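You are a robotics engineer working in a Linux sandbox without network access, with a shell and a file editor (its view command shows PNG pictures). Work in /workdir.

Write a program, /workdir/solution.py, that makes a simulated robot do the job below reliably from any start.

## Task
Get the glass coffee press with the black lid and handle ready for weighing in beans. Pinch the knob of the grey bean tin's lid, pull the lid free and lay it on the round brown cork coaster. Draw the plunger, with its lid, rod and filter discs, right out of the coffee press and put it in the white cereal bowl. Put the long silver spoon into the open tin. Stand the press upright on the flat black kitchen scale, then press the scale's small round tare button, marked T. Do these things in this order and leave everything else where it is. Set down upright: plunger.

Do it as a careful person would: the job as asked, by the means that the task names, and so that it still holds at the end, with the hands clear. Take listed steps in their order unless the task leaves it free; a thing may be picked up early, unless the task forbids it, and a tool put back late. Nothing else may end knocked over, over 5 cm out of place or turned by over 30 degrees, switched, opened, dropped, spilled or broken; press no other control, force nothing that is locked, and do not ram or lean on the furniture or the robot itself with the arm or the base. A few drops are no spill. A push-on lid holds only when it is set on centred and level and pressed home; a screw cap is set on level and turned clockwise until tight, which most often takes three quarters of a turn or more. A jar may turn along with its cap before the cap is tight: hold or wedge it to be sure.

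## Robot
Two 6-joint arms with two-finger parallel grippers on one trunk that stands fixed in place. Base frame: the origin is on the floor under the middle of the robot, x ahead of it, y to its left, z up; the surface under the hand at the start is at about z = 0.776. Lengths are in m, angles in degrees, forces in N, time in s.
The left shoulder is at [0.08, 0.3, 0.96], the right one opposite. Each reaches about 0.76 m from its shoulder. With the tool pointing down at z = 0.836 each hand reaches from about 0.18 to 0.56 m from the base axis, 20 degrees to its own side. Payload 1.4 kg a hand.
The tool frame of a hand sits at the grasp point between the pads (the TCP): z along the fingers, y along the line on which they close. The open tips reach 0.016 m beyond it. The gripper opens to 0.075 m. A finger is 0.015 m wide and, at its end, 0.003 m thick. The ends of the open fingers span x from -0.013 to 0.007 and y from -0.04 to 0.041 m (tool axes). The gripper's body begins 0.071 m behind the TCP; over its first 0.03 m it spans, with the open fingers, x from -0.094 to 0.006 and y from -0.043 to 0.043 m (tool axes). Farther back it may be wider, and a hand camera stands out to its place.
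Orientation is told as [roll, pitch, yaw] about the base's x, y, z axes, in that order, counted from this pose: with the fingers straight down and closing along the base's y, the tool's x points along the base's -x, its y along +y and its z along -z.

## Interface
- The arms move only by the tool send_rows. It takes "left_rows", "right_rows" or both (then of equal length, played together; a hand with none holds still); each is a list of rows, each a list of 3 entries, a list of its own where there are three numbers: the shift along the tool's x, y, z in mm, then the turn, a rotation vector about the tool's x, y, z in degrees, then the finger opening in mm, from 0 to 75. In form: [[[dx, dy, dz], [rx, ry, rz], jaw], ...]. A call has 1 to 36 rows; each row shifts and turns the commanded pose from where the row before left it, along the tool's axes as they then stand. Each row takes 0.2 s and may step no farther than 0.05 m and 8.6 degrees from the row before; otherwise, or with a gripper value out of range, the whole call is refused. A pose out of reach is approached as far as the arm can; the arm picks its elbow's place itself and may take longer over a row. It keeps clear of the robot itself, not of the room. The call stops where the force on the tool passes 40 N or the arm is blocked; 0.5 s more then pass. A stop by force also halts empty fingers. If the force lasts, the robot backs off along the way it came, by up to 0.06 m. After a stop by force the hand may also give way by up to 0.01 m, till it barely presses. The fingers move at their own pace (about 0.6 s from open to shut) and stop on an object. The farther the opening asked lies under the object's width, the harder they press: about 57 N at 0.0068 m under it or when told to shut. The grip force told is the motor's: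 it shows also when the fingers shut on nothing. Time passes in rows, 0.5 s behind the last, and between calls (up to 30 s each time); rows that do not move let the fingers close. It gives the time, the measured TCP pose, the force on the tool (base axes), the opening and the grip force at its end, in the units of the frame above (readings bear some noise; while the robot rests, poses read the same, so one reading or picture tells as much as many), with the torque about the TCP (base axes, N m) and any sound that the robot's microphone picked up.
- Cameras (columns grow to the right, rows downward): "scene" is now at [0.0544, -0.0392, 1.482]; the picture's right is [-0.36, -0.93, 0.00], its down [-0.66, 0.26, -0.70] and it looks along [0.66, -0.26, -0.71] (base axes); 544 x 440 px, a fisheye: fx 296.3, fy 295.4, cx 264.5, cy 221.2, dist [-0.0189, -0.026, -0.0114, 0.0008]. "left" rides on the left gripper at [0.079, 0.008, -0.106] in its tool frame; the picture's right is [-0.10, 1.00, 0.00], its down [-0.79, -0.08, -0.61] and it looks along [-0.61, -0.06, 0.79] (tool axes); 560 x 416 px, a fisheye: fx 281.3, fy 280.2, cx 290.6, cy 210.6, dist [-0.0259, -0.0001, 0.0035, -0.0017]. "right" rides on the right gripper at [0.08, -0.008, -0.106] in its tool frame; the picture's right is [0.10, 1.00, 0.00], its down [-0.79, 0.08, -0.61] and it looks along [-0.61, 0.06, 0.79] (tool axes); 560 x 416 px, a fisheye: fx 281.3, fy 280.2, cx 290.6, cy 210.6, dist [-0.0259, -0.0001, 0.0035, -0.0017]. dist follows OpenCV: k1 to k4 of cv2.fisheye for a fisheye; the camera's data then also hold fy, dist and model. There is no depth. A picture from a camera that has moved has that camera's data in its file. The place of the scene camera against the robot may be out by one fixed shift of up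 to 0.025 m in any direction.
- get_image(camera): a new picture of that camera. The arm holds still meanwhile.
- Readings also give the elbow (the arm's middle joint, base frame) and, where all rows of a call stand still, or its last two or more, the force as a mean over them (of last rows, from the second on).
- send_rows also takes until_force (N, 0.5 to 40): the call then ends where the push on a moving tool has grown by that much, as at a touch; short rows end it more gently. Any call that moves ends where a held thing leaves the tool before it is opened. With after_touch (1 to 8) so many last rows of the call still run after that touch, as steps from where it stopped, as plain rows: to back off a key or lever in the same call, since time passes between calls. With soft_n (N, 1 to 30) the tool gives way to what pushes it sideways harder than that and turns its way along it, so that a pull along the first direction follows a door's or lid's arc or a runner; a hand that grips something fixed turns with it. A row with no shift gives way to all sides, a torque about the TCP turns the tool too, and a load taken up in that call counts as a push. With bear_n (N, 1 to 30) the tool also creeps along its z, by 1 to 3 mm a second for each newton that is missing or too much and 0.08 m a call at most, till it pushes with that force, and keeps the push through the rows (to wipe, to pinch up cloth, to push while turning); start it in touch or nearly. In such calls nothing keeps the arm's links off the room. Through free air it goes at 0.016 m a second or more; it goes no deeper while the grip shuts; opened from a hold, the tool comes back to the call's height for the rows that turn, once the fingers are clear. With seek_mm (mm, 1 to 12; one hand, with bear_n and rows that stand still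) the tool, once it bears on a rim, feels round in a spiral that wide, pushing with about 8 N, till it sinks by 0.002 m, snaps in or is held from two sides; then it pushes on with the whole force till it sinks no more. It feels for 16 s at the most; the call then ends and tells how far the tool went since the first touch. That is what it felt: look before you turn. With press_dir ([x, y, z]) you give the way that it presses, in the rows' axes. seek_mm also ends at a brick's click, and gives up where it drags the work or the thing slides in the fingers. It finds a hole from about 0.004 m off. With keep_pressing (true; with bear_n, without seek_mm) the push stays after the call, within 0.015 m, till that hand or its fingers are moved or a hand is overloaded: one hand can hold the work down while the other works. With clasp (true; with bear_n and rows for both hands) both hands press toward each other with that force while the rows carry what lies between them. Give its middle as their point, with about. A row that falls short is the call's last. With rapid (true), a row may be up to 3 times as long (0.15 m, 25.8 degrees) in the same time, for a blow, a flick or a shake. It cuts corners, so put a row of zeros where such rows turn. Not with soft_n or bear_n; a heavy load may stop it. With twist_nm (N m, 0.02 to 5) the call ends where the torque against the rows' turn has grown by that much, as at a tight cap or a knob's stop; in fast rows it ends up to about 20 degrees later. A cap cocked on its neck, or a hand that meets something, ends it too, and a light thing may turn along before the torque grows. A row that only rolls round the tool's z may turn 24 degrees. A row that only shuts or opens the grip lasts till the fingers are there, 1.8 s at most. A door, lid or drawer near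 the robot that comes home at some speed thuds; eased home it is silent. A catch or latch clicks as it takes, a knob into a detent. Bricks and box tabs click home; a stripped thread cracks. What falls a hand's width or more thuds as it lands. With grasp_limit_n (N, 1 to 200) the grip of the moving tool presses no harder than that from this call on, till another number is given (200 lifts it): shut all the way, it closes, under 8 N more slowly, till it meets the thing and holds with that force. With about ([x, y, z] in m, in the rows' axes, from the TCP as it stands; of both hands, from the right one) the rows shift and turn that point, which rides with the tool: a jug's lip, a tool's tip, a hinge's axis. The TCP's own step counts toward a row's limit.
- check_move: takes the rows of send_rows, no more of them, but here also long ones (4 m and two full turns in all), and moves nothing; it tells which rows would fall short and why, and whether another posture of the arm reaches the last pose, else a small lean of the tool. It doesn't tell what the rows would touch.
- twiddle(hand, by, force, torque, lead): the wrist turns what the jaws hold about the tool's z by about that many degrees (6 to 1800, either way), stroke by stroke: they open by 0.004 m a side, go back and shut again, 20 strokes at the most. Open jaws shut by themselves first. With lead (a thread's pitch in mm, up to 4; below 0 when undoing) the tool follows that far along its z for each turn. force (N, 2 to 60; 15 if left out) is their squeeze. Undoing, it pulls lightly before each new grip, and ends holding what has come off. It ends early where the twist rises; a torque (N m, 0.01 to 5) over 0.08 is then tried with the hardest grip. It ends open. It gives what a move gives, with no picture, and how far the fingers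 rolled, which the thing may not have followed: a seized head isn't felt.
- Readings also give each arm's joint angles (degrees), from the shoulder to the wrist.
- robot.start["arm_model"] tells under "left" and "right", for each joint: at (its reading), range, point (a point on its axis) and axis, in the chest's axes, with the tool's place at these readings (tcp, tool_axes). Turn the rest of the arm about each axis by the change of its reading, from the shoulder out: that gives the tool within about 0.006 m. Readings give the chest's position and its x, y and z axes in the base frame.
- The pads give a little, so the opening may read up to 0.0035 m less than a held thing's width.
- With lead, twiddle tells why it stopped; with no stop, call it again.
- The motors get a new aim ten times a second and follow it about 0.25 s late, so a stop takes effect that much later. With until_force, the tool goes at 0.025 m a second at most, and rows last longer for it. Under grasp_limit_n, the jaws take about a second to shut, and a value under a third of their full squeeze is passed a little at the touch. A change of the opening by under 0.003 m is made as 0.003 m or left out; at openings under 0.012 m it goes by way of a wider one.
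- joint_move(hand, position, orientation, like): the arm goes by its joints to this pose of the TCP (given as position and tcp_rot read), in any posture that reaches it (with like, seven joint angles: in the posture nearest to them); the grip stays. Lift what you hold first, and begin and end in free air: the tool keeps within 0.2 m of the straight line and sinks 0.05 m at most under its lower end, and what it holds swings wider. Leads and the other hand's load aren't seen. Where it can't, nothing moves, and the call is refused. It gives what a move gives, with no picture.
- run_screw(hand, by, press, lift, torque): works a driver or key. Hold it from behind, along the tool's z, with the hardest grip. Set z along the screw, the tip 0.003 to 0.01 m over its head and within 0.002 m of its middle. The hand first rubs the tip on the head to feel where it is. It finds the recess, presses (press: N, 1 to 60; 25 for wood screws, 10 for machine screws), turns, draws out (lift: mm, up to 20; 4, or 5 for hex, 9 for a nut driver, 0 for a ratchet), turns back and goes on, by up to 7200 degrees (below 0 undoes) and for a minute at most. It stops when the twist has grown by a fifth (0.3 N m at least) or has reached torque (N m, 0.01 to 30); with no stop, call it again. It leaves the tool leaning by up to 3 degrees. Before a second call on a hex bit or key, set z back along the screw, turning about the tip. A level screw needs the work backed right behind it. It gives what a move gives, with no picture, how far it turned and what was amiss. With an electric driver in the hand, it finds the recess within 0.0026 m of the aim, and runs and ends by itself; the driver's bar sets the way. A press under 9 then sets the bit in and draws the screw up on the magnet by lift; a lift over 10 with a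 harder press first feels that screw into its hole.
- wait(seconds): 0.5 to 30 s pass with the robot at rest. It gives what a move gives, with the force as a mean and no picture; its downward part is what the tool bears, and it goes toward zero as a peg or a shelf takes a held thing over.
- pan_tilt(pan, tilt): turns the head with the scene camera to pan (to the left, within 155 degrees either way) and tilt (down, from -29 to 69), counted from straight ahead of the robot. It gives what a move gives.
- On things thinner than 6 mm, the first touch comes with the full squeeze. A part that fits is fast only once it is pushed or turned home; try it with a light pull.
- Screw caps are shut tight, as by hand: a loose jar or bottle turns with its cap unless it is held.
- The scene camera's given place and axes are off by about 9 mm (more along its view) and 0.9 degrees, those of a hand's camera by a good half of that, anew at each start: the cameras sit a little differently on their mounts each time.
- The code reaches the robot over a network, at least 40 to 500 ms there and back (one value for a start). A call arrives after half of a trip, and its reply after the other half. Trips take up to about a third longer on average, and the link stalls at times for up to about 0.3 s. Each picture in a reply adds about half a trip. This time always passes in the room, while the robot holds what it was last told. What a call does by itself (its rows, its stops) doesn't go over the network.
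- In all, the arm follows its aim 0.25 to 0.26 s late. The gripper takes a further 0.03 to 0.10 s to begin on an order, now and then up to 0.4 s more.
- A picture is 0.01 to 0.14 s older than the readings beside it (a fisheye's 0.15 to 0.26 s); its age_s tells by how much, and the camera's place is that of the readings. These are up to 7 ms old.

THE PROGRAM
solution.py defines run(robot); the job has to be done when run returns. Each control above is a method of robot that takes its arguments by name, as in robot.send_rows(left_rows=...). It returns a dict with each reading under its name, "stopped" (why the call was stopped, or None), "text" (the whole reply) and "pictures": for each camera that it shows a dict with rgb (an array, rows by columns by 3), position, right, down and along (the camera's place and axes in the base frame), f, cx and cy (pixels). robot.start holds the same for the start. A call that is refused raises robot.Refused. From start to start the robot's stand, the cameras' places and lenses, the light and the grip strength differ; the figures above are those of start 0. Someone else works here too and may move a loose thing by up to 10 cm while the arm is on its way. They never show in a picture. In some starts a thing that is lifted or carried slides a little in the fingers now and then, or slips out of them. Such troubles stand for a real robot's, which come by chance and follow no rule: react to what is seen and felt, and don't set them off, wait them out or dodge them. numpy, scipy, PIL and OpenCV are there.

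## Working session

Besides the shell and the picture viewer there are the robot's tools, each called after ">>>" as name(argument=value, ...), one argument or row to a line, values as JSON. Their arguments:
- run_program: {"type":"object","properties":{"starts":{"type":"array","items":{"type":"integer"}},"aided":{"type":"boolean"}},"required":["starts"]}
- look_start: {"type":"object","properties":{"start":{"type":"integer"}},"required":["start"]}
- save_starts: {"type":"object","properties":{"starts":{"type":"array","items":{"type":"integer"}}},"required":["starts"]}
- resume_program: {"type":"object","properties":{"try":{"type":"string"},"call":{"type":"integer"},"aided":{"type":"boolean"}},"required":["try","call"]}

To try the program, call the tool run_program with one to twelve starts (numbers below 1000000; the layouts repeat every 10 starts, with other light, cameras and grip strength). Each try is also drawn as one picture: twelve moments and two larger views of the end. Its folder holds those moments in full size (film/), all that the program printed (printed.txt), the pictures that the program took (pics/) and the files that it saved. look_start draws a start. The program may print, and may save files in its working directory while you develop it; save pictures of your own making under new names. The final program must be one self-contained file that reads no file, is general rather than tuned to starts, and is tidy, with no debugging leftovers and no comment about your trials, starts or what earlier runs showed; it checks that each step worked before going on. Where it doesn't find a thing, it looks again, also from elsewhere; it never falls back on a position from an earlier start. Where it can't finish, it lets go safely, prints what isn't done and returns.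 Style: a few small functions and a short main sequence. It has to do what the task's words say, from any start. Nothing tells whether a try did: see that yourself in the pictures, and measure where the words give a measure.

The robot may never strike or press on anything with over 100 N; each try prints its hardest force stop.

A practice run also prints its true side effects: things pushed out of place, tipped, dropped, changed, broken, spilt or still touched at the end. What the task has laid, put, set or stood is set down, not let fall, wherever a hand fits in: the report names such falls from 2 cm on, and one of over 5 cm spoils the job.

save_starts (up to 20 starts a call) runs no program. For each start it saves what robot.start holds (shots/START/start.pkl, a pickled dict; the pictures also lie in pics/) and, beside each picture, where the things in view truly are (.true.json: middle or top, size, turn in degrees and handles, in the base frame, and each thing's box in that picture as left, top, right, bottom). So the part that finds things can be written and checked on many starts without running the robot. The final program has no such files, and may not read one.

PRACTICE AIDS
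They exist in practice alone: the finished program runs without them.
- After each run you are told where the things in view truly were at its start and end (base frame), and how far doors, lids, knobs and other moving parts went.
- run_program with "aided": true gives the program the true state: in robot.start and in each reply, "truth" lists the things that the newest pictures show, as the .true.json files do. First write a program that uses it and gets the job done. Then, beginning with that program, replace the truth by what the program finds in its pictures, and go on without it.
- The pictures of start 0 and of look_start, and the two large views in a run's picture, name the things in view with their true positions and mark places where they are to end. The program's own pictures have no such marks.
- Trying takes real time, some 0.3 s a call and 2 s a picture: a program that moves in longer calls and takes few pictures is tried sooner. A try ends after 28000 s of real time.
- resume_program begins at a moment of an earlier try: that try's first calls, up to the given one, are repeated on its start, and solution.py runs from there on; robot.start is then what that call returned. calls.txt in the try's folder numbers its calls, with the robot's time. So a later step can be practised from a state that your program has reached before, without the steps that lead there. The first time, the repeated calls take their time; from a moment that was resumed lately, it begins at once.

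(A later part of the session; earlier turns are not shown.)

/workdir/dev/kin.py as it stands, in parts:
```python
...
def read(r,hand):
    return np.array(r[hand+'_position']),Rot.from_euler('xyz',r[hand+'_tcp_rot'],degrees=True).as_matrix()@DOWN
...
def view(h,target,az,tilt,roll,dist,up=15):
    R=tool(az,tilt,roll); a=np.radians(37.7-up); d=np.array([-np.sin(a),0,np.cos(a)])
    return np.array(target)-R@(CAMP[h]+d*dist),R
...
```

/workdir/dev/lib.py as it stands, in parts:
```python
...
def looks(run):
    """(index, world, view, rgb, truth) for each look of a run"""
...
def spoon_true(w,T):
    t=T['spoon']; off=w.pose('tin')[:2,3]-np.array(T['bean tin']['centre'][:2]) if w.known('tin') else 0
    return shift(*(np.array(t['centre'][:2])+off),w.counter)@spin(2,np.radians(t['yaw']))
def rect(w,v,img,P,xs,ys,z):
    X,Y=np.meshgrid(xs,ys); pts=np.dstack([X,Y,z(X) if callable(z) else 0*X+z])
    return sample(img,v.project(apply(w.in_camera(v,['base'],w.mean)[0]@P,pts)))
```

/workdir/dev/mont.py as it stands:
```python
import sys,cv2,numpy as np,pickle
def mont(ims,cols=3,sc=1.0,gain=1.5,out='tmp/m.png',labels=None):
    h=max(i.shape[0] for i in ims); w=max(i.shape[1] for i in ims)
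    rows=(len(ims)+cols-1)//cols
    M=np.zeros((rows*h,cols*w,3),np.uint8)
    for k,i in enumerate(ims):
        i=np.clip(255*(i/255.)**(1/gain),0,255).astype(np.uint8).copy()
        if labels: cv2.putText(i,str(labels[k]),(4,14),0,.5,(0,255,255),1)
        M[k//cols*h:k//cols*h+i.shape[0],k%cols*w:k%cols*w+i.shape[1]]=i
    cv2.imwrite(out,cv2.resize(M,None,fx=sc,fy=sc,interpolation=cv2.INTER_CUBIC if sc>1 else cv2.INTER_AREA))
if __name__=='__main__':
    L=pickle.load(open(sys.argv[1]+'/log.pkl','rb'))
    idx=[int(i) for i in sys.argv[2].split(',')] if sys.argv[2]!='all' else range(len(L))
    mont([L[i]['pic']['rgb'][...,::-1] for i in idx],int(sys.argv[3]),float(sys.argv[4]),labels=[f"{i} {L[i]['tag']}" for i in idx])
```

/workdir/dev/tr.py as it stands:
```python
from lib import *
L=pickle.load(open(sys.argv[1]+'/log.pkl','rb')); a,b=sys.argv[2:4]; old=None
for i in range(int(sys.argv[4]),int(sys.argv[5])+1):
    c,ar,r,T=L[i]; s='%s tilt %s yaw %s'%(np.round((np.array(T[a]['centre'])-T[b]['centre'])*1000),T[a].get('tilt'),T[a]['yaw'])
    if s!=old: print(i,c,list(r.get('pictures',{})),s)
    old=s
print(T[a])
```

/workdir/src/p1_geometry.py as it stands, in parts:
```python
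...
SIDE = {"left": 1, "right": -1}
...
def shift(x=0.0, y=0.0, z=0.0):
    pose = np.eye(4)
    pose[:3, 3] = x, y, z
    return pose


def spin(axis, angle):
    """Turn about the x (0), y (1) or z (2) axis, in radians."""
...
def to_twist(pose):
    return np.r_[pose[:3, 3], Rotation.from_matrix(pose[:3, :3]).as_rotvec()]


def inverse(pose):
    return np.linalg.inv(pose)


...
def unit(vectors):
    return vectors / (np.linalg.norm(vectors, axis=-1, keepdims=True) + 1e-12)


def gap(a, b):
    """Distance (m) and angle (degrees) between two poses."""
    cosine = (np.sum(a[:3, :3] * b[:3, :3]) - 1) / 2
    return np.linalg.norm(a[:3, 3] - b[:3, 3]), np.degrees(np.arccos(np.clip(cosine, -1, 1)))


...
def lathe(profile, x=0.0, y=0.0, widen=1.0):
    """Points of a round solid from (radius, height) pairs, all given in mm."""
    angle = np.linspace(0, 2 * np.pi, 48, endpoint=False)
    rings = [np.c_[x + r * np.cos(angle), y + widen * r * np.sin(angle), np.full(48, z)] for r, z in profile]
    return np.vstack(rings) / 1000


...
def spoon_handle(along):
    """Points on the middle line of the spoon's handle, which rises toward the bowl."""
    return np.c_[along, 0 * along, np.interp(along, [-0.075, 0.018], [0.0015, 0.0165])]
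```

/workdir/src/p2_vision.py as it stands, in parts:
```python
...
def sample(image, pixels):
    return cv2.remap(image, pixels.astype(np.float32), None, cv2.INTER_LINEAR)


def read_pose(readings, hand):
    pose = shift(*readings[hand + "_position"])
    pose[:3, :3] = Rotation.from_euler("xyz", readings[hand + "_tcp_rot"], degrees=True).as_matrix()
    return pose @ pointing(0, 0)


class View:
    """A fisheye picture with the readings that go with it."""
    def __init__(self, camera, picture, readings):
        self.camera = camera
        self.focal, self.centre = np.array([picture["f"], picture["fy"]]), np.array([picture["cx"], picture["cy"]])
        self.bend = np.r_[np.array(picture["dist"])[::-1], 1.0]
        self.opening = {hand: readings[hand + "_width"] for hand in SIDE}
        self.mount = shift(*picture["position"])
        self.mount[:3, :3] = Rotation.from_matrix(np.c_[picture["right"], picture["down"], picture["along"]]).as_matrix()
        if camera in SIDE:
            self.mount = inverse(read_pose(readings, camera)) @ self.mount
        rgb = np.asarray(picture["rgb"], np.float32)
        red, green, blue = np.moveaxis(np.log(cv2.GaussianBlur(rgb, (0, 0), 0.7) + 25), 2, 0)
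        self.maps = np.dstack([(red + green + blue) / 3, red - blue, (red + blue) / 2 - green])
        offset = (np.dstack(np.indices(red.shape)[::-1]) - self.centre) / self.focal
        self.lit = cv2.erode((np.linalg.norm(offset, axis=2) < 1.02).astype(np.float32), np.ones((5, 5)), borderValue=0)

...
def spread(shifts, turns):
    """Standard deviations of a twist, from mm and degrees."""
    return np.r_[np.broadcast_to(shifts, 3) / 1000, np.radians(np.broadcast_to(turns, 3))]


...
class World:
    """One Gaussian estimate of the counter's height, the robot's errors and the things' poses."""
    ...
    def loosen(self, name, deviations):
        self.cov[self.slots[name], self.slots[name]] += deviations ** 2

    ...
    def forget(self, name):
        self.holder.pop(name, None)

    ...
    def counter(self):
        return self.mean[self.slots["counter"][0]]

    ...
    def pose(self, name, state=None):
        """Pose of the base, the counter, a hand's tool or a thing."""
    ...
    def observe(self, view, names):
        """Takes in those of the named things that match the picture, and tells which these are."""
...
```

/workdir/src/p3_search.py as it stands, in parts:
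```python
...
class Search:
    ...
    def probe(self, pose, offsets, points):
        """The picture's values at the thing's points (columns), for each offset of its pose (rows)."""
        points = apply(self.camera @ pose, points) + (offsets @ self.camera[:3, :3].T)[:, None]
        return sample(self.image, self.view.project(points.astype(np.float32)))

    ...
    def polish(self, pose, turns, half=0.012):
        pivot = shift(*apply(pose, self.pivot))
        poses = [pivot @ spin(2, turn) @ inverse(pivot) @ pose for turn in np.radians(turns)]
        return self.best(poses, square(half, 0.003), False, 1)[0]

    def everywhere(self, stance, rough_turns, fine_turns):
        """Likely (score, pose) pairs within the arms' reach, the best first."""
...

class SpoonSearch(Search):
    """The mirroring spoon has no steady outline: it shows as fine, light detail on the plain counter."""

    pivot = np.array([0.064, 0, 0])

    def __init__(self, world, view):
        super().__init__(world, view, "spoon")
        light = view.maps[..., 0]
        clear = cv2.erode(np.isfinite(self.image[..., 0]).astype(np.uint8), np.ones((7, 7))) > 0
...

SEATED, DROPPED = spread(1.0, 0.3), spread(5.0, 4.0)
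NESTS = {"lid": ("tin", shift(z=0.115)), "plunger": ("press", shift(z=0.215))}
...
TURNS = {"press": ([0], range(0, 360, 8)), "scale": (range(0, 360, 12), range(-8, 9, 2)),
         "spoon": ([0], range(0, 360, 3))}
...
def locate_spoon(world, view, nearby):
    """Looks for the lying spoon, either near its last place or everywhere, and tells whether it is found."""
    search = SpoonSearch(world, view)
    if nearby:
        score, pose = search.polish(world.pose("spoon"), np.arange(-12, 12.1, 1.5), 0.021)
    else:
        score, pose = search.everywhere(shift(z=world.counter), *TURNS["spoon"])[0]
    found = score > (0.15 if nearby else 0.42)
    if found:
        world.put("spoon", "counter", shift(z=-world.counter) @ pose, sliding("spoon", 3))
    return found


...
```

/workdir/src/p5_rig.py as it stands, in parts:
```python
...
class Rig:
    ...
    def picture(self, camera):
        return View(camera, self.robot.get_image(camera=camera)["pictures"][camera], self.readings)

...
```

```bash
cd /workdir && cat runs/019*/out.txt
```

```text
start c [ 3  1 82] k [  9   3 175] t 4 yaw -9.0 w 0.0299 p [0.6701, 0.5994, 0.9711]
centre c [ 3  1 82] k [  7   3 175] t 3 yaw -9.0 w 0.0299 p [0.6681, 0.599, 0.9711]
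centre c [ 0  0 83] k [  3   1 176] t 2 yaw -9.0 w 0.0299 p [0.6643, 0.5971, 0.9719]
centre c [ 0  0 83] k [  1   0 176] t 1 yaw -9.0 w 0.0299 p [0.6623, 0.5963, 0.9722]
centre c [ 0  0 83] k [  1   0 176] t 1 yaw -9.0 w 0.0299 p [0.6623, 0.5963, 0.972]
centre c [-1 -1 84] k [  0   0 176] t 1 yaw -9.0 w 0.0299 p [0.6613, 0.5955, 0.9721]
relax c [-1 -1 84] k [  0   0 176] t 1 yaw -9.0 w 0.0299 p [0.662, 0.5952, 0.9722]
30.4 c [ 1  0 82] k [  3   1 175] t 1 yaw -9.0 w 0.0301 p [0.6617, 0.5961, 0.9723]
34 c [ 1  1 82] k [  3   2 175] t 1 yaw -9.0 w 0.034 p [0.6623, 0.5952, 0.9728]
44 c [ 1  1 82] k [  3   2 175] t 1 yaw -9.0 w 0.0442 p [0.6619, 0.5946, 0.9708]
wait c [ 1  1 82] k [  3   2 175] t 1 yaw -9.0 w 0.0442 p [0.6619, 0.5946, 0.9708]
push0 c [ 1  1 82] k [  3   2 175] t 1 yaw -9.0 w 0.0442 p [0.6607, 0.5962, 0.9709]
push1 c [ 1  1 82] k [  3   2 175] t 1 yaw -9.0 w 0.0442 p [0.6604, 0.5967, 0.9712]
push2 c [ 1  1 82] k [  3   2 175] t 1 yaw -9.0 w 0.0442 p [0.6596, 0.5983, 0.9709]
push3 c [ 1  1 82] k [  3   2 175] t 1 yaw -9.0 w 0.0442 p [0.6585, 0.6, 0.9704]
push4 c [ 1  1 82] k [  3   2 175] t 1 yaw -9.0 w 0.0442 p [0.6581, 0.6015, 0.9703]
push5 c [ 1  1 82] k [  3   2 175] t 1 yaw -9.0 w 0.0442 p [0.6569, 0.6027, 0.9689]
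push6 c [ 1  1 82] k [  3   4 175] t 2 yaw -9.0 w 0.0442 p [0.6557, 0.6043, 0.9681]
push7 c [ 1  2 82] k [  2   6 175] t 2 yaw -9.0 w 0.0442 p [0.655, 0.6056, 0.9675]
push8 c [ 1  3 82] k [  1   9 175] t 4 yaw -8.0 w 0.0442 p [0.6534, 0.6083, 0.9675]
push9 c [ 0  4 82] k [  1  11 175] t 5 yaw -8.0 w 0.0442 p [0.6524, 0.6099, 0.9665]
push10 c [ 0 13 81] k [  1  33 172] t 12 yaw -9.0 w 0.0442 p [0.6504, 0.6119, 0.9645]
push11 c [ 0 13 81] k [  1  33 172] t 12 yaw -9.0 w 0.0442 p [0.6492, 0.614, 0.9645]
push12 c [ 0 13 81] k [  1  33 172] t 12 yaw -9.0 w 0.0442 p [0.6476, 0.6156, 0.9644]
push13 c [ 0 13 81] k [  1  33 172] t 12 yaw -9.0 w 0.0442 p [0.6472, 0.6171, 0.9643]
push14 c [ 0 13 81] k [  1  33 172] t 12 yaw -9.0 w 0.0442 p [0.6458, 0.6185, 0.9642]
push15 c [ 0 13 81] k [  1  33 172] t 12 yaw -9.0 w 0.0442 p [0.6449, 0.6204, 0.9642]
```

```bash
cd /workdir && cat > dev/t13.py <<'EOF'
from lib import *
for r in sorted(sum((glob.glob('runs/'+p) for p in sys.argv[1:]),[])):
    out=[]; done=0
    for n,w,v,rgb,T in looks(r):
        if v.camera in SIDE and (w.holder.get('plunger')==v.camera or (w.holder.get('plunger')=='bowl' and not done)):
            done=w.holder['plunger']=='bowl'
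            p=T['plunger']; ax=unit(np.array(p['handles'][0])-p['centre'])
            if p['tilt']>10: continue
            w.loosen('plunger',spread(2,4)); ok=w.observe(v,['plunger'])
            P=w.pose('plunger'); H=w.pose(v.camera); f=unit(H[:2,2]); R=np.array([f,[-f[1],f[0]]])
            e=R@np.degrees(P[:2,2]-ax[:2]); k=R@((P-w.pose('bowl'))[:2,3]-(np.array(p['handles'][0])-T['cereal bowl']['centre'])[:2])*1000/2.4
            out.append('%s tilt %4.1f %4.1f knob %4.1f %4.1f'%('B' if done else 'H',*e,*k))
    print(r[5:].ljust(12),' | '.join(out))
EOF
OMP_NUM_THREADS=1 python dev/t13.py '01[468]*'
```

```text
014_start1   H tilt -1.3 -0.3 knob -0.6 -1.2 | H tilt -0.8 -0.7 knob  0.5 -0.4 | B tilt -0.8  0.1 knob -1.2 -0.3
014_start12  
014_start3   H tilt -1.3 -0.0 knob  0.7 -0.5 | H tilt -0.9 -0.2 knob  0.5  0.1 | B tilt -1.3 -0.1 knob -0.4  0.1
014_start5   H tilt  1.3 -0.2 knob -0.8  1.9 | H tilt  0.7  0.3 knob -1.3  1.2 | B tilt  0.2  0.3 knob -1.9 -0.0
016_start0   H tilt -1.3 -0.5 knob  0.4 -1.1 | H tilt -0.9 -0.1 knob  1.4  1.1 | B tilt -0.8  0.2 knob -0.5  0.1
016_start2   H tilt -1.2 -0.3 knob  0.6 -1.1 | H tilt -0.9 -0.4 knob  0.7  0.1 | B tilt -1.3 -0.3 knob -1.0 -0.6
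016_start4   H tilt -0.5 -0.5 knob -1.4 -0.8 | H tilt -1.0 -0.5 knob -0.3  0.3 | B tilt -1.2 -0.3 knob -0.1 -0.2
016_start6   H tilt -1.7 -0.4 knob -0.4 -0.1 | H tilt -1.2  0.2 knob  0.2  0.1 | B tilt -1.3 -0.2 knob -1.1 -0.2
016_start8   H tilt -1.1 -0.4 knob  0.4  0.7 | H tilt -0.8 -0.5 knob  0.5  1.0 | B tilt -0.3 -1.0 knob -0.9 -0.1
016_start9   H tilt -0.8  0.0 knob -2.9  2.0 | H tilt -0.8 -0.4 knob -2.3  2.2 | B tilt -0.5 -0.0 knob -1.8  0.0
018_start11  H tilt  1.3 -0.1 knob -1.4  2.3 | H tilt  1.3  0.7 knob -2.0  1.1 | B tilt -0.0  0.6 knob -1.4  1.0
018_start12  H tilt -0.0 -0.0 knob -2.2  2.1 | H tilt -0.1 -0.5 knob -2.5  1.2
018_start13  H tilt -1.0 -0.1 knob  2.3  0.5 | H tilt -0.7  0.2 knob  1.7  1.2 | B tilt -1.4  0.4 knob  0.4  2.3
018_start14  H tilt -1.1 -0.4 knob -0.1 -1.4 | H tilt -0.9 -1.0 knob -1.0 -2.0 | B tilt -0.5 -1.1 knob -0.7 -0.9
018_start7   
018_start9   H tilt -0.7 -0.0 knob -1.7  3.3 | H tilt -0.9 -0.4 knob -1.8  2.6 | B tilt -0.8  0.0 knob -2.5 -0.0
```

```bash
cd /workdir && grep -E -A12 "heard': 'pop'" runs/018_start7/out.txt | cut -c1-150 | head -9; sed -n '/GRIP plunger/,$p' runs/018_start7/out.txt | cut -c1-210 | sed -n '7,26p' | grep -v set_jaw; python dev/tr.py runs/018_start7 plunger 'coffee press' 46 52 | head -5; for s in 13 14; do sed -n '/GRIP press/,/DONE press/p' runs/018_start$s/out.txt | grep -vE '^    \.' | cut -c1-200 | head -19; done
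```

```text
    !! 16 {'heard': 'pop'}
    . set_jaw 16 l 32.9 0 lag [ 0.1 -0.8 -0.1  0.1  0.4 -0.3] Fz 1.4 w 0.0206 q [24 30 87 36 93 12]
    !! 17 {'heard': 'snap'}
    . bear 17 l 33.9 0.7 lag [ 0.1 -0.6 -0.1  0.5  0.3 -0.3] Fz 0.7 w 0.0206 q [24 30 87 36 93 12]
    !! 18 {'heard': 'pop'}
    . move 18 l 36.5 err [-1  0 -1] 0.3 lag [-0.   1.   0.5  0.   0.  -0.1] Fz -3.5 w 0.0206 q [24 29 79 46 93 12]
    . set_jaw 19 l 37.9 0 lag [-0.   1.   0.5  0.  -0.  -0.2] Fz -3.2 w 0.0206 q [24 29 79 46 93 12]
  look 3 left lid:0.85/105(3,2,2 t2/0) plunger:0.70/95(2,-1,3) press:0.64/161(2,0,2 y0) scale:0.81/38(4,0,2 y0) tin:0.84/40(4,2,2) bowl:0.33/43w0.36(3
    . reach 21 l 42.5 err [ 1  1 -1] 0.3 lag [ 0.1 -0.3 -0.   0.1  0.4  0.2] Fz 1.6 w 0.0206 q [ 11  10 124  20  89   0]
    . settle 46 r 74.6 err [ 0 -1 -3] 0.6 lag [ 0.1 -0.3  0.3  0.9  0.3  0.1] Fz -0.3 w 0.06 q [ 25  13 105  10  97   4]
    . bear 48 r 77.2 1.3 lag [0.1 0.2 0.6 1.2 0.3 0.2] Fz -0.5 w 0.0296 q [ 26  13 105   9  97   4]
    !! 49 {'stopped': 'stopped in row 8 (right hand): the held thing left the tool; the commanded pose is now the measured one'}
TROUBLE stopped in row 8 (right hand): the held thing left the tool; the commanded pose is now the measured one
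    . move 55 r 89.2 err [-4  0 -9] 2.0 lag [-0.1  1.1 -0.3  0.8 -0.5 -0.1] Fz 0.9 w 0.06 q [ 26   4 101  24  98   5]
  released lid(1,6,0) press(3,-2,0 y0) scale(4,3,1 y0) tin(3,3,1) coaster(2,6,1) bowl(4,-1,1)
TROUBLE the plunger slipped
  look 11 scene lid:0.73/133(2,5,0) press:0.72/181(3,0,0 y0) scale:0.79/101(4,2,1 y0) tin:0.75/95(3,2,1) bowl:0.93/75(4,-2,1) 
    search [(0.42, [0.85, -0.47]), (0.39, [0.86, -0.45]), (0.34, [0.42, -0.54])]
  locate plunger True counter plunger:0.53/101(359,-358,-21) 
  not yet plunger
TROUBLE no arm reaches both the plunger and the bowl
  look 12 scene lid:0.73/133(2,5,0) press:0.76/180(2,-1,0 y0) scale:0.79/100(4,1,1 y0) tin:0.76/95(3,2,1) bowl:0.92/76(3,-3,1) plunger:0.55/102(359,-358,-21) 
  not yet plunger
TROUBLE no arm reaches both the plunger and the bowl
46 send_rows [] [-1. 27. 36.] tilt 0 yaw -88.0
48 send_rows [] [ 0. 27. 37.] tilt 0 yaw -88.0
49 send_rows [] [-2. 27. 36.] tilt 0 yaw -84.0
{'name': 'plunger', 'centre': [0.501, -0.103, 0.894], 'size': [0.098, 0.098, 0.202], 'yaw': -84.0, 'tilt': 0, 'foot_top_z': [0.793, 0.996], 'handles': [[0.501, -0.103, 0.987]]}
GRIP press right z [ 0.    0.95 -0.31] cpu 22
  look 26 right right:0.82/112 plunger:0.84/48(-3,-5,0 t3/3) press:0.05/196w0.06(5,-100,0 y-4) tin:0.63/37(1,-1,0) bowl:0.54/95(-4,-6,0) MISSING
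TROUBLE the press isn't where it was
  look 27 scene lid:0.77/135(3,2,0) plunger:0.83/95(-3,-5,0 t3/3) press:0.14/176w0.14(5,-100,0 y-4) scale:0.84/99(2,-4,0 y0) tin:0.61/86(1,-1,0) bowl:0.85/55(-4,-6,0) MISSING
    search [(0.23, [0.76, -0.51]), (0.21, [0.32, -0.57]), (0.19, [0.5, -0.09])]
  locate press False counter  
  look 28 scene lid:0.78/135(3,2,0) plunger:0.82/94(-3,-5,0 t3/3) press:0.18/174w0.19(5,-100,0 y-4) scale:0.84/99(2,-4,0 y0) tin:0.66/86(1,-1,0) bowl:0.88/55(-4,-6,0) MISSING
    search [(0.23, [0.76, -0.51]), (0.19, [0.5, -0.09]), (0.18, [0.84, -0.4])]
  locate press False counter  
  look 29 scene lid:0.75/135(3,2,0) plunger:0.82/94(-3,-5,0 t3/3) press:0.19/173w0.20(5,-100,0 y-3) scale:0.84/99(2,-4,0 y0) tin:0.66/86(1,-1,0) bowl:0.85/55(-4,-6,0) MISSING
    search [(0.23, [0.76, -0.51]), (0.19, [0.72, -0.35]), (0.17, [0.31, -0.55])]
  locate press False counter  
  look 30 scene lid:0.69/135(3,2,0) plunger:0.79/95(-3,-5,0 t3/3) press:0.13/179w0.14(5,-100,0 y-3) scale:0.74/103(2,-4,0 y0) tin:0.69/85(1,-1,0) bowl:0.87/54(-4,-6,0) MISSING
    search [(0.49, [0.43, -0.01]), (0.21, [0.76, -0.52]), (0.21, [0.84, -0.4])]
  locate press True counter press:0.83/154(-1,-2,0 y0) 
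  not yet press
GRIP press right z [ 0.    0.95 -0.31] cpu 31
  look 31 right right:0.86/111 plunger:0.90/104(-3,-5,0 t3/3) press:0.82/184(-2,-3,0 y0) scale:0.30/44w0.33(2,-4,0 y0) tin:0.74/70(1,-2,-1) bowl:0.50/85(-4,-6,0) 
  look 32 right right:0.83/111 plunger:0.87/101(-4,-5,0 t3/3) press:0.74/193(-3,-3,0 y0) scale:0.46/36(2,-5,0 y0) tin:0.80/32(1,-2,0) bowl:0.55/60(-4,-6,0) 
GRIP press right z [ 0.    0.95 -0.31] cpu 21
  look 26 right right:0.73/114 plunger:0.87/57(5,0,-2 t2/3) press:0.11/196w0.12(-25,-55,-1 y-6) tin:0.93/46(5,3,-1) bowl:0.64/95(4,0,-1) MISSING
TROUBLE the press isn't where it was
  look 27 scene lid:0.67/133(3,7,-1) plunger:0.79/95(5,0,-2 t2/3) press:0.18/179w0.19(-25,-55,-1 y-6) scale:0.77/100(5,4,-1 y0) tin:0.74/85(5,3,-1) bowl:0.85/53(4,0,-1) MISSING
    search [(0.49, [0.52, -0.06]), (0.21, [0.54, -0.33]), (0.19, [0.79, -0.31])]
  locate press True counter press:0.84/148(4,2,-1 y1) 
  not yet press
GRIP press right z [ 0.    0.95 -0.31] cpu 23
  look 28 right right:0.81/113 plunger:0.91/104(5,1,-2 t2/3) press:0.84/186(3,0,-1 y0) scale:0.15/31w0.20(5,4,-1 y0) tin:0.78/64(4,3,-1) bowl:0.60/80(4,0,-1) 
  look 29 right right:0.80/113 plunger:0.91/76(5,1,-2 t2/3) press:0.70/192(3,-1,-1 y0) tin:0.92/28(4,3,-1) bowl:0.60/51(4,0,-1) 
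  look 30 right plunger:0.93/61(5,0,-2 t2/3) press:0.50/125(2,-1,0 y0) scale:0.61/68(5,4,-1 y0) bowl:0.57/28(4,0,-1) 
  look 31 right press:0.52/120(3,-4,4 y0) 
  look 32 scene lid:0.68/134(3,6,-1) press:0.83/92(2,0,2 y0) scale:0.70/95(5,3,-1 y0) tin:0.73/85(5,3,-1) bowl:0.82/42(3,0,-1) 
  released lid(3,6,-1) plunger(4,0,-2 t3/3) press(0,1,-1 y-1) scale(5,3,-1 y0) tin(5,3,-1) coaster(4,6,-1) bowl(3,0,-1) spoon(-1,4,17 y0 t59/48)
  look 33 right right:0.75/114 press:0.72/183(1,3,-1 y0) 
  look 34 scene lid:0.76/134(3,6,-1) plunger:0.76/95(4,0,-2 t3/3) press:0.87/128(4,3,-1 y0) scale:0.70/95(5,3,-1 y0) tin:0.67/85(4,3,-1) bowl:0.87/72(3,0,-1) 
DONE press
```

```bash
cd /workdir && cat > dev/t14.py <<'EOF'
from lib import *
ims=[];lab=[]
for spec in sys.argv[1:]:
    r,idx=spec.split(':'); idx=[int(i) for i in idx.split(',')]
    for n,w,v,rgb,T in looks('runs/'+r):
        if n in idx: ims.append(rgb[...,::-1]); lab.append(f'{r[7:]}:{n} {v.camera}')
mont(ims,3,.9,labels=lab)
EOF
grep -E -B2 '^  spoon' runs/018_start9/out.txt | grep -E 'look' | cut -c1-16 | tr '\n' ' '; grep -E -B2 '^  spoon' runs/018_start13/out.txt | grep -E 'look' | cut -c1-16 | tr '\n' ' '; python dev/t14.py 018_start9:17,18,19,20,24,25 018_start13:17,18,19
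```

```text
  look 17 right    look 18 right    look 19 right    look 20 right    look 22 right    look 23 right    look 24 left l   look 25 left l   look 27 right    look 28 right    look 29 left l   look 30 left l   look 32 right    look 33 right    look 34 left l   look 35 left l   look 37 right    look 38 right    look 39 left l   look 40 left l   look 17 left l   look 18 left l   look 19 left l 
```

View /workdir/tmp/m.png

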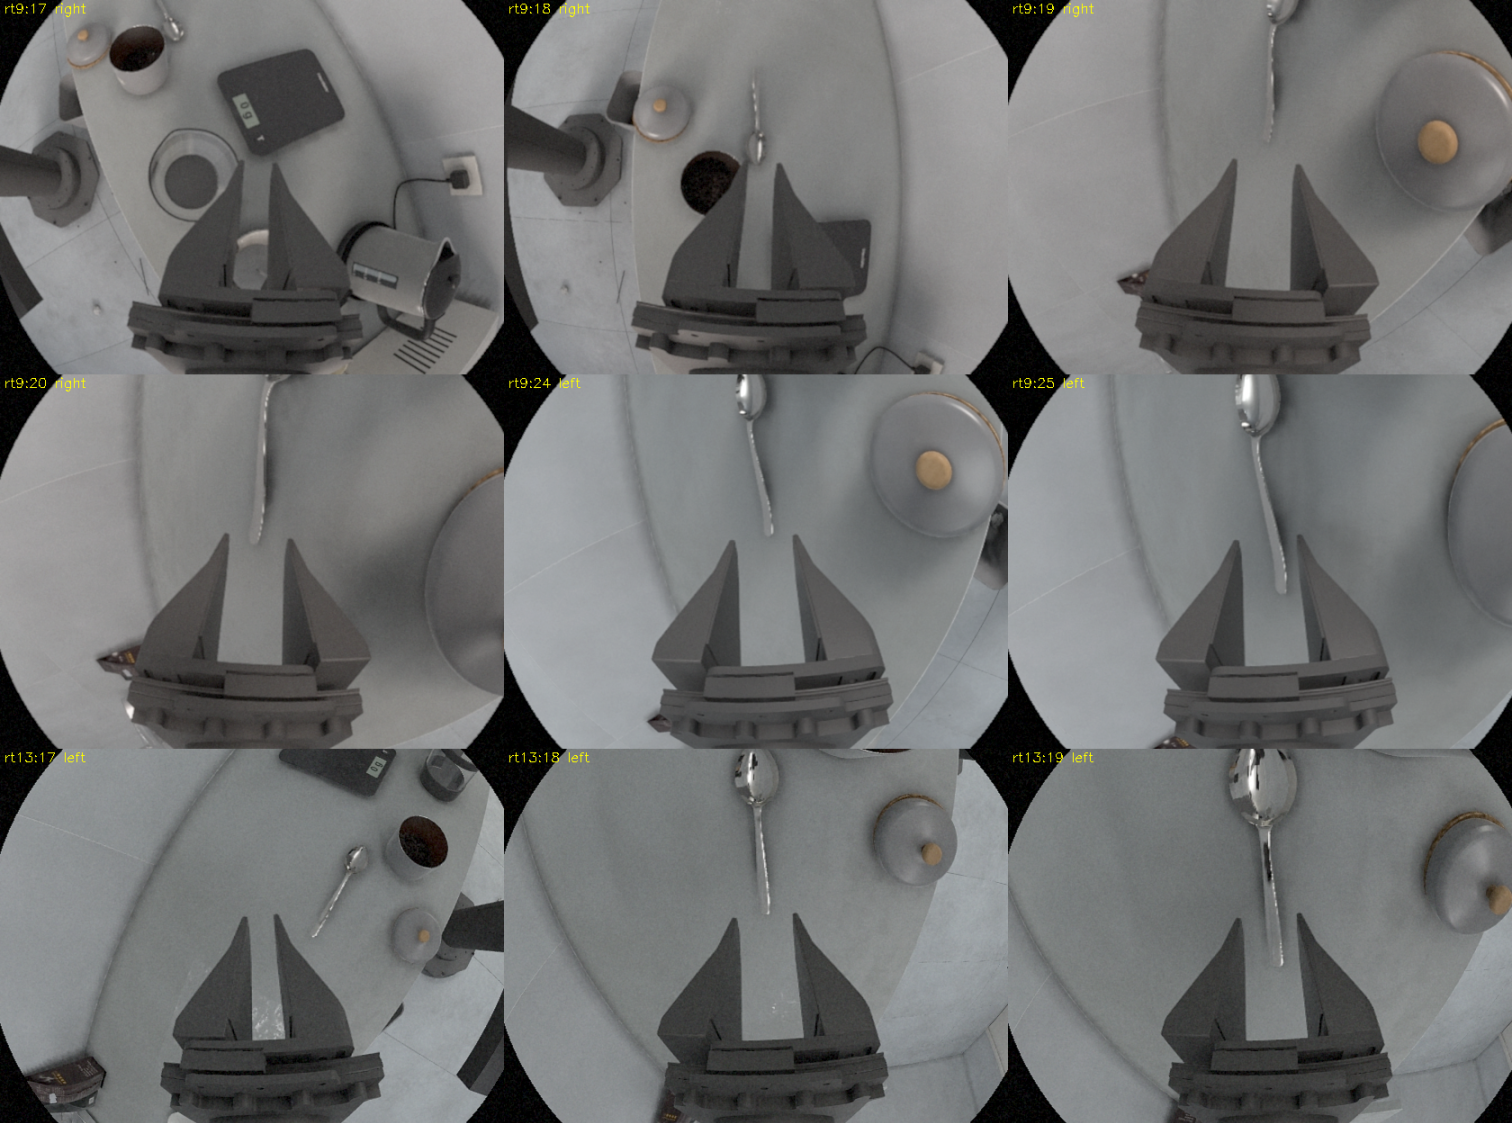

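```bash
cd /workdir && for s in 9 11; do sed -n '/GRIP spoon/,/DONE spoon/p' runs/018_start$s/out.txt | grep -E -B2 'set_jaw [0-9]+ . [0-9.]+ 0 |GRIP' | grep -E 'GRIP|move|set_jaw|spoon True 0' | cut -c1-150 | head -22; done; python dev/tr.py runs/018_start9 spoon 'bean tin' 60 215 | head -24 | cut -c1-200
```

```text
GRIP spoon right z [-0.    0.77 -0.64] cpu 16
  spoon True 0.19 (2,42,-5 y9)
    . move 87 r 161.7 err [ 0  1 10] 0.5 lag [ 0.4 -1.6  0.6 -0.2  0.7  0.3] Fz 2.7 w 0.0324 q [ 37  71  50  12 118 -65]
    . set_jaw 88 r 163.3 0 lag [ 0.3 -1.7  0.7 -0.7  0.5 -0.1] Fz 2.3 w 0.0 q [ 37  71  50  11 118 -65]
GRIP spoon left z [ 0.17  0.63 -0.75] cpu 20
  spoon True 0.56 (4,8,-5 y0)
    . move 112 l 217.5 err [ 2 -1 10] 0.9 lag [ 0.2 -1.4  0.4 -0.6  0.2  0.1] Fz 3.0 w 0.0322 q [ 28  79  32  27  93 107]
    . set_jaw 113 l 219.2 0 lag [ 0.2 -1.5  0.8 -0.6  0.3  0.2] Fz 2.1 w 0.0 q [ 28  79  32  27  93 107]
GRIP spoon left z [ 0.17  0.63 -0.75] cpu 24
  spoon True 0.32 (3,36,-5 y14 t0/14)
    . move 137 l 274.2 err [3 0 9] 1.1 lag [-0.4 -1.5  0.8 -0.2 -0.6 -0.4] Fz 3.3 w 0.032 q [ 25  68  53  16  96 112]
    . set_jaw 138 l 275.9 0 lag [-0.3 -1.4  0.6 -0.3 -0.4 -0.1] Fz 2.6 w 0.0 q [ 25  69  53  16  97 112]
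GRIP spoon left z [ 0.17  0.63 -0.75] cpu 28
  spoon True 0.32 (2,39,-5 y16 t0/14)
    . move 162 l 330.9 err [ 3 -1 10] 1.2 lag [-0.2 -1.4  0.6  0.1 -0.4 -0.3] Fz 2.3 w 0.032 q [ 25  67  56  15  98 114]
    . set_jaw 163 l 332.5 0 lag [-0.2 -0.7  0.   0.3 -0.3 -0.3] Fz 1.0 w 0.0 q [ 25  68  55  15  98 114]
GRIP spoon left z [ 0.17  0.81 -0.56] cpu 32
  spoon True 0.45 (3,5,-6 y1 t0/14)
    . move 187 l 387.7 err [ 3  0 11] 1.3 lag [ 0.1 -1.5  0.8 -1.2  0.2  0.5] Fz 4.0 w 0.0319 q [ 27  73  55  -6  92 101]
    . set_jaw 188 l 389.3 0 lag [ 0.1 -1.2  0.2 -0.9  0.2  0.4] Fz 1.9 w 0.0016 q [ 27  73  54  -5  92 101]
    . move 190 l 392.6 err [ -3   0 -11] 1.4 lag [-0.   1.5 -0.4  0.4 -0.3 -0.1] Fz -1.0 w 0.0016 q [ 28  70  55  -1  92 100]
    . set_jaw 191 l 394.1 0 lag [-0.1  1.4 -0.3  0.7 -0.4 -0. ] Fz -3.6 w 0.0016 q [ 27  70  55  -1  92 100]
GRIP spoon left z [ 0.17  0.7  -0.7 ] cpu 18
  spoon True 0.40 (8,20,-3 y1)
    . move 87 l 157.2 err [1 0 8] 0.8 lag [ 0.2 -1.6  1.2 -1.2  0.1  0.3] Fz 3.8 w 0.0324 q [ 26  70  54   9  94 103]
    . set_jaw 88 l 158.8 0 lag [ 0.2 -1.1  0.8 -0.5  0.3  0.3] Fz 2.5 w 0.0 q [ 26  71  53  10  94 103]
GRIP spoon right z [ 0.17 -0.09 -0.98] cpu 24
GRIP spoon right z [-0.    0.09 -1.  ] cpu 28
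GRIP spoon right z [-0.34  0.16 -0.93] cpu 48
60 send_rows [] [ 94. 118. -36.] tilt 0 yaw -97.0
113 send_rows [] [103. 116. -36.] tilt 14 yaw -103.0
188 send_rows [] [107. 115. -32.] tilt 31 yaw -113.0
189 send_rows [] [107. 115. -32.] tilt 32 yaw -114.0
190 send_rows [] [104. 117.  -9.] tilt 33 yaw -114.0
191 send_rows [] [103. 118. -10.] tilt 33 yaw -114.0
193 send_rows [] [  1.  15. 145.] tilt 68 yaw -144.0
196 send_rows [] [  2.  15. 144.] tilt 68 yaw -144.0
197 send_rows [] [ 0. 14. 57.] tilt 68 yaw -142.0
198 send_rows [] [ 1. 13. 55.] tilt 67 yaw -141.0
199 send_rows [] [ 2. 12. 48.] tilt 67 yaw -139.0
200 send_rows [] [ 2. 12. 46.] tilt 67 yaw -139.0
201 send_rows [] [ 2. 12. 47.] tilt 67 yaw -139.0
202 send_rows [] [ 4. 14. 45.] tilt 64 yaw -138.0
203 send_rows [] [ 5. 15. 44.] tilt 63 yaw -138.0
204 send_rows [] [18. 23. 32.] tilt 49 yaw -141.0
205 send_rows [] [18. 22. 31.] tilt 48 yaw -140.0
{'name': 'spoon', 'centre': [0.588, -0.18, 0.858], 'size': [0.189, 0.039, 0.018], 'yaw': -140.0, 'tilt': 48, 'foot_top_z': [0.781, 0.936], 'handles': [[0.602, -0.168, 0.878]]}
```

```bash
cd /workdir && python - <<'EOF'
f='src/p3_search.py'; s=open(f).read()
a=s.index('class SpoonSearch'); b=s.index('SEATED, DROPPED')
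s=s[:a]+'''def handle_strips(first, last, sides):
    return np.vstack([spoon_handle(np.linspace(first, last, 9) / 1000) + [0, y / 1000, 0] for y in sides])


class SpoonSearch(Search):
    """The mirroring spoon has no steady outline: it shows as fine, light detail on the plain counter."""

    pivot = np.array([0.064, 0, 0])
    # Each part is a set of points on the spoon, followed by sets of points around it.
    blob = lathe([(8, 8), (17, 10)], x=64)[::4], lathe([(42, 0), (54, 0)], x=64)[::3]
    parts = [(lathe([(10, 5), (20, 9), (27, 12), (31, 13)], x=64, widen=0.65)[::3],
              lathe([(38, 13), (44, 12), (55, 0)], x=64, widen=0.72)[2::4], handle_strips(104, 130, [0])),
             (handle_strips(-45, 15, (-3, 0, 3)), handle_strips(-45, 15, (-24, -18, -13, 13, 18, 24))),
             (handle_strips(-92, -50, (-4, 0, 4)), handle_strips(-105, -50, (-24, -18, -13, 13, 18, 24)),
              handle_strips(-135, -104, (-3, 3)))]

    def __init__(self, world, view):
        super().__init__(world, view, "spoon")
        light = view.maps[..., 0]
        clear = cv2.erode(np.isfinite(self.image[..., 0]).astype(np.uint8), np.ones((7, 7))) > 0
        detail = blur(abs(blur(light, 0.8) - blur(light, 2)), 1.3)
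        detail = np.tanh((detail / max(3.5 * np.median(detail[clear]), 0.01)) ** 2)
        shine = np.tanh((cv2.morphologyEx(light, cv2.MORPH_TOPHAT, np.ones((15, 15))) / 0.08) ** 2)
        self.image = np.where(clear[..., None], np.dstack([detail, shine]), np.nan)

    def match(self, pose, offsets, part, hidden=0.0):
        """How well a part is filled with detail, some of it light, and is free of detail around."""
        values = [self.probe(pose, offsets, points) for points in part]
        inside, *around = (np.nansum(value, 1) / (np.isfinite(value).sum(1) + 1) for value in values)
        match = (inside[:, 0] - np.max(around, 0)[:, 0]) * np.minimum(0.5 + 3 * inside[:, 1], 1)
        return hidden + (match - hidden) * np.minimum(2 * np.isfinite(values[0]).mean((1, 2)), 1)

    def score(self, pose, offsets, rough, hidden=0.0):
        matches = [self.match(pose, offsets, part, hidden) for part in ([self.blob] if rough else self.parts)]
        return (np.mean(matches, 0) + np.min(matches, 0)) / 2

    def sideways(self, pose):
        """The best (score, pose) close beside a pose, where parts of the spoon may be out of the picture."""
        offsets = np.outer(np.linspace(-0.012, 0.012, 17), pose[:3, 1])
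        return max(((score - abs(turn) / 100, shift(*offset) @ pose @ spin(2, np.radians(turn))) for turn in range(-8, 9)
                    for score, offset in zip(self.score(pose @ spin(2, np.radians(turn)), offsets, False, 0.6), offsets)),
                   key=lambda pair: pair[0])


'''+s[b:]
s=s.replace('search.polish(world.pose("spoon"), np.arange(-12, 12.1, 1.5), 0.021)','search.sideways(world.pose("spoon"))')
open(f,'w').write(s)
f='src/p2_vision.py'; s=open(f).read()
s=s.replace('def read_pose','def blur(image, width):\n    return cv2.GaussianBlur(image, (0, 0), width)\n\n\ndef read_pose').replace('cv2.GaussianBlur(rgb, (0, 0), 0.7)','blur(rgb, 0.7)')
open(f,'w').write(s)
EOF
cat > dev/mkspoon.py <<'EOF'
from lib import *
D=[]
for r in sorted(sum((glob.glob('runs/'+p) for p in sys.argv[1:]),[])):
    for n,w,v,rgb,T in looks(r):
        if v.camera!='scene' and 'spoon' in T and T['spoon']['tilt']<25 and w.holder.get('spoon') not in SIDE and w.holder.get('plunger')=='bowl' and v.opening[v.camera]<.05:
            D.append((f'{r[6:8]}_{r[14:]}:{n}',w.__dict__,v.__dict__,spoon_true(w,T),'near' if v.opening[v.camera]>.03 else 'peer'))
pickle.dump(D,open('tmp/spoon.pkl','wb')); print(len(D))
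EOF
cat > dev/t11.py <<'EOF'
from lib import *
D=pickle.load(open('tmp/spoon.pkl','rb'))
for tag,wd,vd,P,kind in D:
    if kind!=sys.argv[1]: continue
    w=World.__new__(World); w.__dict__=wd; v=View.__new__(View); v.__dict__=vd
    w.forget('spoon'); S=SpoonSearch(w,v)
    vis=np.isfinite(S.probe(P,np.zeros((1,3)),[[x,0,.008] for x in np.linspace(-.09,.09,10)])).mean()
    if kind=='peer':
        c=S.everywhere(shift(z=w.counter),*TURNS['spoon']); ok=[gap(P,p)[0]<.025 and gap(P,p)[1]<20 for _,p in c]
        g=max([x for x,o in zip(c,ok) if o],key=lambda x:x[0],default=(0,P)); f=max([x for x,o in zip(c,ok) if not o],key=lambda x:x[0]); e=to_twist(inverse(P)@g[1])
        print(tag,'v%d'%(10*vis),'%.2f/%.2f'%(g[0],f[0])+('*' if gap(P,f[1])[0]<.15 else ''),'e%d,%d,%d'%(e[0]*1000,e[1]*1000,np.degrees(e[5])) if g[0] else '',end=' | ',flush=True)
    elif vis>.3:
        sc,p=S.sideways(P@shift(0,.005)@spin(2,.05)); e=to_twist(inverse(P)@p)
        print(tag,'v%d'%(10*vis),' '.join('%d'%(100*S.sideways(P@shift(x))[0]) for x in (-.04,-.008,0,.008,.04)),'e%d,%d'%(e[1]*1000,np.degrees(e[5])),end=' | ',flush=True)
print()
EOF
export OMP_NUM_THREADS=1; python dev/mkspoon.py '01[4568]*'; python dev/t11.py near > tmp/a & time python dev/t11.py peer; wait; cat tmp/a
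```

```text
Traceback (most recent call last):
  File "/workdir/dev/mkspoon.py", line 4, in <module>
    for n,w,v,rgb,T in looks(r):
                       ~~~~~^^^
  File "/workdir/dev/lib.py", line 26, in looks
    L=pickle.load(open(run+'/log.pkl','rb')); n=-1; last=L[0][2]
                  ~~~~^^^^^^^^^^^^^^^^^^^^^
FileNotFoundError: [Errno 2] No such file or directory: 'runs/015_start5/log.pkl'
Traceback (most recent call last):
  File "/workdir/dev/t11.py", line 2, in <module>
    D=pickle.load(open('tmp/spoon.pkl','rb'))
                  ~~~~^^^^^^^^^^^^^^^^^^^^^^
FileNotFoundError: [Errno 2] No such file or directory: 'tmp/spoon.pkl'
Traceback (most recent call last):
  File "/workdir/dev/t11.py", line 2, in <module>
    D=pickle.load(open('tmp/spoon.pkl','rb'))
                  ~~~~^^^^^^^^^^^^^^^^^^^^^^
FileNotFoundError: [Errno 2] No such file or directory: 'tmp/spoon.pkl'

real	0m0.406s
user	0m0.731s
sys	0m0.071s
```

```bash
cd /workdir && export OMP_NUM_THREADS=1; python dev/mkspoon.py '01[468]*'; python dev/t11.py near > tmp/a & python dev/t11.py peer; wait; cat tmp/a
```

```text
73
18_11:17 v6 0.00/0.37  | 18_11:18 v9 0.64/0.45 e-4,1,1 | 18_11:22 v7 0.17/0.40 e16,-7,17 | 18_11:23 v9 0.58/0.47* e-6,-1,1 | 18_11:24 v10 0.00/0.43  | 18_11:28 v6 0.19/0.39 e22,-4,13 | 18_11:29 v9 0.62/0.45* e0,2,0 | 18_11:32 v6 0.19/0.41 e22,-4,13 | 18_11:33 v9 0.56/0.43* e-3,1,1 | 18_11:34 v10 0.00/0.43  | 18_11:36 v7 0.18/0.40 e15,-4,17 | 18_11:37 v9 0.58/0.47* e-4,1,1 | 18_11:38 v10 0.00/0.40  | 18_11:40 v7 0.00/0.44  | 18_11:41 v9 0.59/0.48 e0,1,0 | 18_11:42 v10 0.00/0.41  | 18_11:43 v10 0.53/0.42 e0,-4,1 | 18_11:44 v6 0.19/0.44 e-1,2,1 | 18_11:45 v10 0.00/0.46  | 18_13:17 v10 0.63/0.45* e3,1,2 | 18_14:17 v10 0.62/0.41* e4,0,3 | 18_9:17 v9 0.23/0.41 e3,0,3 | 18_9:18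 v10 0.60/0.33* e2,-2,0 | 18_9:22 v9 0.23/0.46 e7,0,3 | 18_9:23 v10 0.64/0.41* e0,-3,3 | 18_9:27 v8 0.21/0.48 e9,-1,7 | 18_9:28 v9 0.67/0.37* e-9,-2,3 | 18_9:32 v9 0.21/0.39 e5,0,7 | 18_9:33 v10 0.63/0.35* e-9,-2,3 | 18_9:37 v9 0.20/0.39 e9,-1,7 | 18_9:38 v10 0.64/0.34 e-3,-1,3 | 
14_1:15 v9 23 67 66 57 15 e0,2 | 14_1:16 v10 20 67 69 56 23 e-2,1 | 14_1:18 v7 28 64 67 56 13 e0,0 | 14_1:19 v10 24 62 56 42 9 e0,-1 | 14_3:15 v9 24 67 73 64 17 e2,2 | 14_3:16 v10 19 50 62 63 36 e-6,2 | 14_3:18 v9 25 65 68 59 17 e0,2 | 14_3:19 v10 25 63 56 46 19 e0,3 | 14_5:15 v6 27 64 64 51 21 e-2,1 | 14_5:16 v5 24 63 60 51 16 e0,-1 | 16_0:18 v10 28 66 59 49 12 e-2,2 | 16_0:19 v9 35 60 55 40 13 e0,1 | 16_2:18 v10 29 61 68 59 17 e0,1 | 16_2:19 v10 22 64 63 51 11 e0,2 | 16_4:18 v10 30 74 68 56 11 e-2,2 | 16_4:19 v10 24 64 57 43 11 e0,2 | 16_4:22 v10 24 72 69 59 11 e-2,2 | 16_4:23 v10 24 65 59 42 11 e0,1 | 16_6:18 v10 28 61 58 47 11 e0,2 | 16_6:19 v9 22 52 48 35 12 e0,0 | 16_8:18 v10 29 64 60 48 14 e0,2 | 16_8:19 v10 21 60 52 37 14 e0,0 | 18_11:19 v9 33 54 43 30 13 e-5,2 | 18_11:20 v10 21 44 36 21 14 e-3,1 | 18_11:25 v6 0 7 9 10 10 e-6,2 | 18_11:26 v10 0 0 0 0 0 e-6,2 | 18_11:46 v8 10 5 1 0 0 e5,2 | 18_13:18 v9 26 61 65 53 17 e3,2 | 18_13:19 v10 22 53 52 41 14 e2,2 | 18_14:18 v10 22 62 59 47 15 e0,2 | 18_14:19 v10 20 51 48 32 13 e0,2 | 18_9:19 v10 20 38 27 17 19 e-2,2 | 18_9:20 v10 17 19 19 19 16 e0,2 | 18_9:24 v10 15 63 64 51 8 e-2,0 | 18_9:25 v10 19 63 62 49 10 e0,0 | 18_9:29 v10 22 50 43 29 14 e-2,2 | 18_9:30 v10 22 26 24 20 16 e-2,1 | 18_9:34 v10 21 50 41 27 15 e-2,2 | 18_9:35 v10 24 27 24 21 16 e-2,2 | 18_9:39 v9 5 61 62 51 16 e-3,1 | 18_9:40 v10 16 57 57 41 15 e0,0 | 
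```

```bash
cd /workdir && export OMP_NUM_THREADS=1; sed -i 's/None, cv2.INTER_LINEAR)/None, cv2.INTER_LINEAR, borderMode=cv2.BORDER_REPLICATE)/' src/p2_vision.py; sed -i 's/handle_strips(104, 130, \[0\])/handle_strips(110, 135, [0])/; s/handle_strips(-135, -104, (-3, 3))/handle_strips(-140, -110, (-3, 3))/' src/p3_search.py
cat > dev/t15.py <<'EOF'
from lib import *
D=pickle.load(open('tmp/spoon.pkl','rb')); C=[]
for tag,wd,vd,P,kind in D:
    if kind!='peer' or tag in ('18_11:%d'%i for i in (22,23,28,29,32,33,34,36,37,38,40)) or tag in ('18_9:%d'%i for i in (22,23,32,33,37,38)): continue
    w=World.__new__(World); w.__dict__=wd; v=View.__new__(View); v.__dict__=vd
    w.forget('spoon'); S=SpoonSearch(w,v)
    for sc,p in S.everywhere(shift(z=w.counter),*TURNS['spoon'])[:3]:
        xs,ys=np.arange(-.14,.14,.001),np.arange(-.045,.045,.001)
        a=np.exp(rect(w,v,v.maps,p,xs,ys,.005)[...,0])-25; b=np.nan_to_num(rect(w,v,S.image,p,xs,ys,.005)[...,0],nan=.3)*255
        C.append((sc,tag+' %.2f'%sc,np.dstack([np.vstack([a,b])]*3).clip(0,255)))
C.sort(key=lambda c:-c[0]); mont([c[2] for c in C[:25]],5,1,1.2,labels=[c[1] for c in C])
EOF
python dev/t11.py near | tr '|' '\n' | awk '{print $1,$2,$3,$4,$5,$6,$7,$8}' | grep -E '^18_(9|11)' | tr '\n' '|' & python dev/t15.py; wait
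```

```text
18_11:19 v8 32 56 48 44 57 e-5,2|18_11:20 v8 20 51 48 40 53 e-3,1|18_9:19 v8 19 57 58 57 59 e-2,2|18_9:20 v7 17 55 60 61 60 e0,2|18_9:24 v9 11 62 66 58 49 e-2,0|18_9:25 v9 19 61 64 57 50 e0,0|18_9:29 v8 22 60 60 60 51 e-2,1|18_9:30 v7 23 61 64 64 52 e-2,1|18_9:34 v8 21 57 59 57 54 e-2,0|18_9:35 v7 24 59 63 63 51 e-2,1|18_9:39 v9 7 58 55 47 39 e-3,2|18_9:40 v9 16 57 58 51 50 e-2,1|
```

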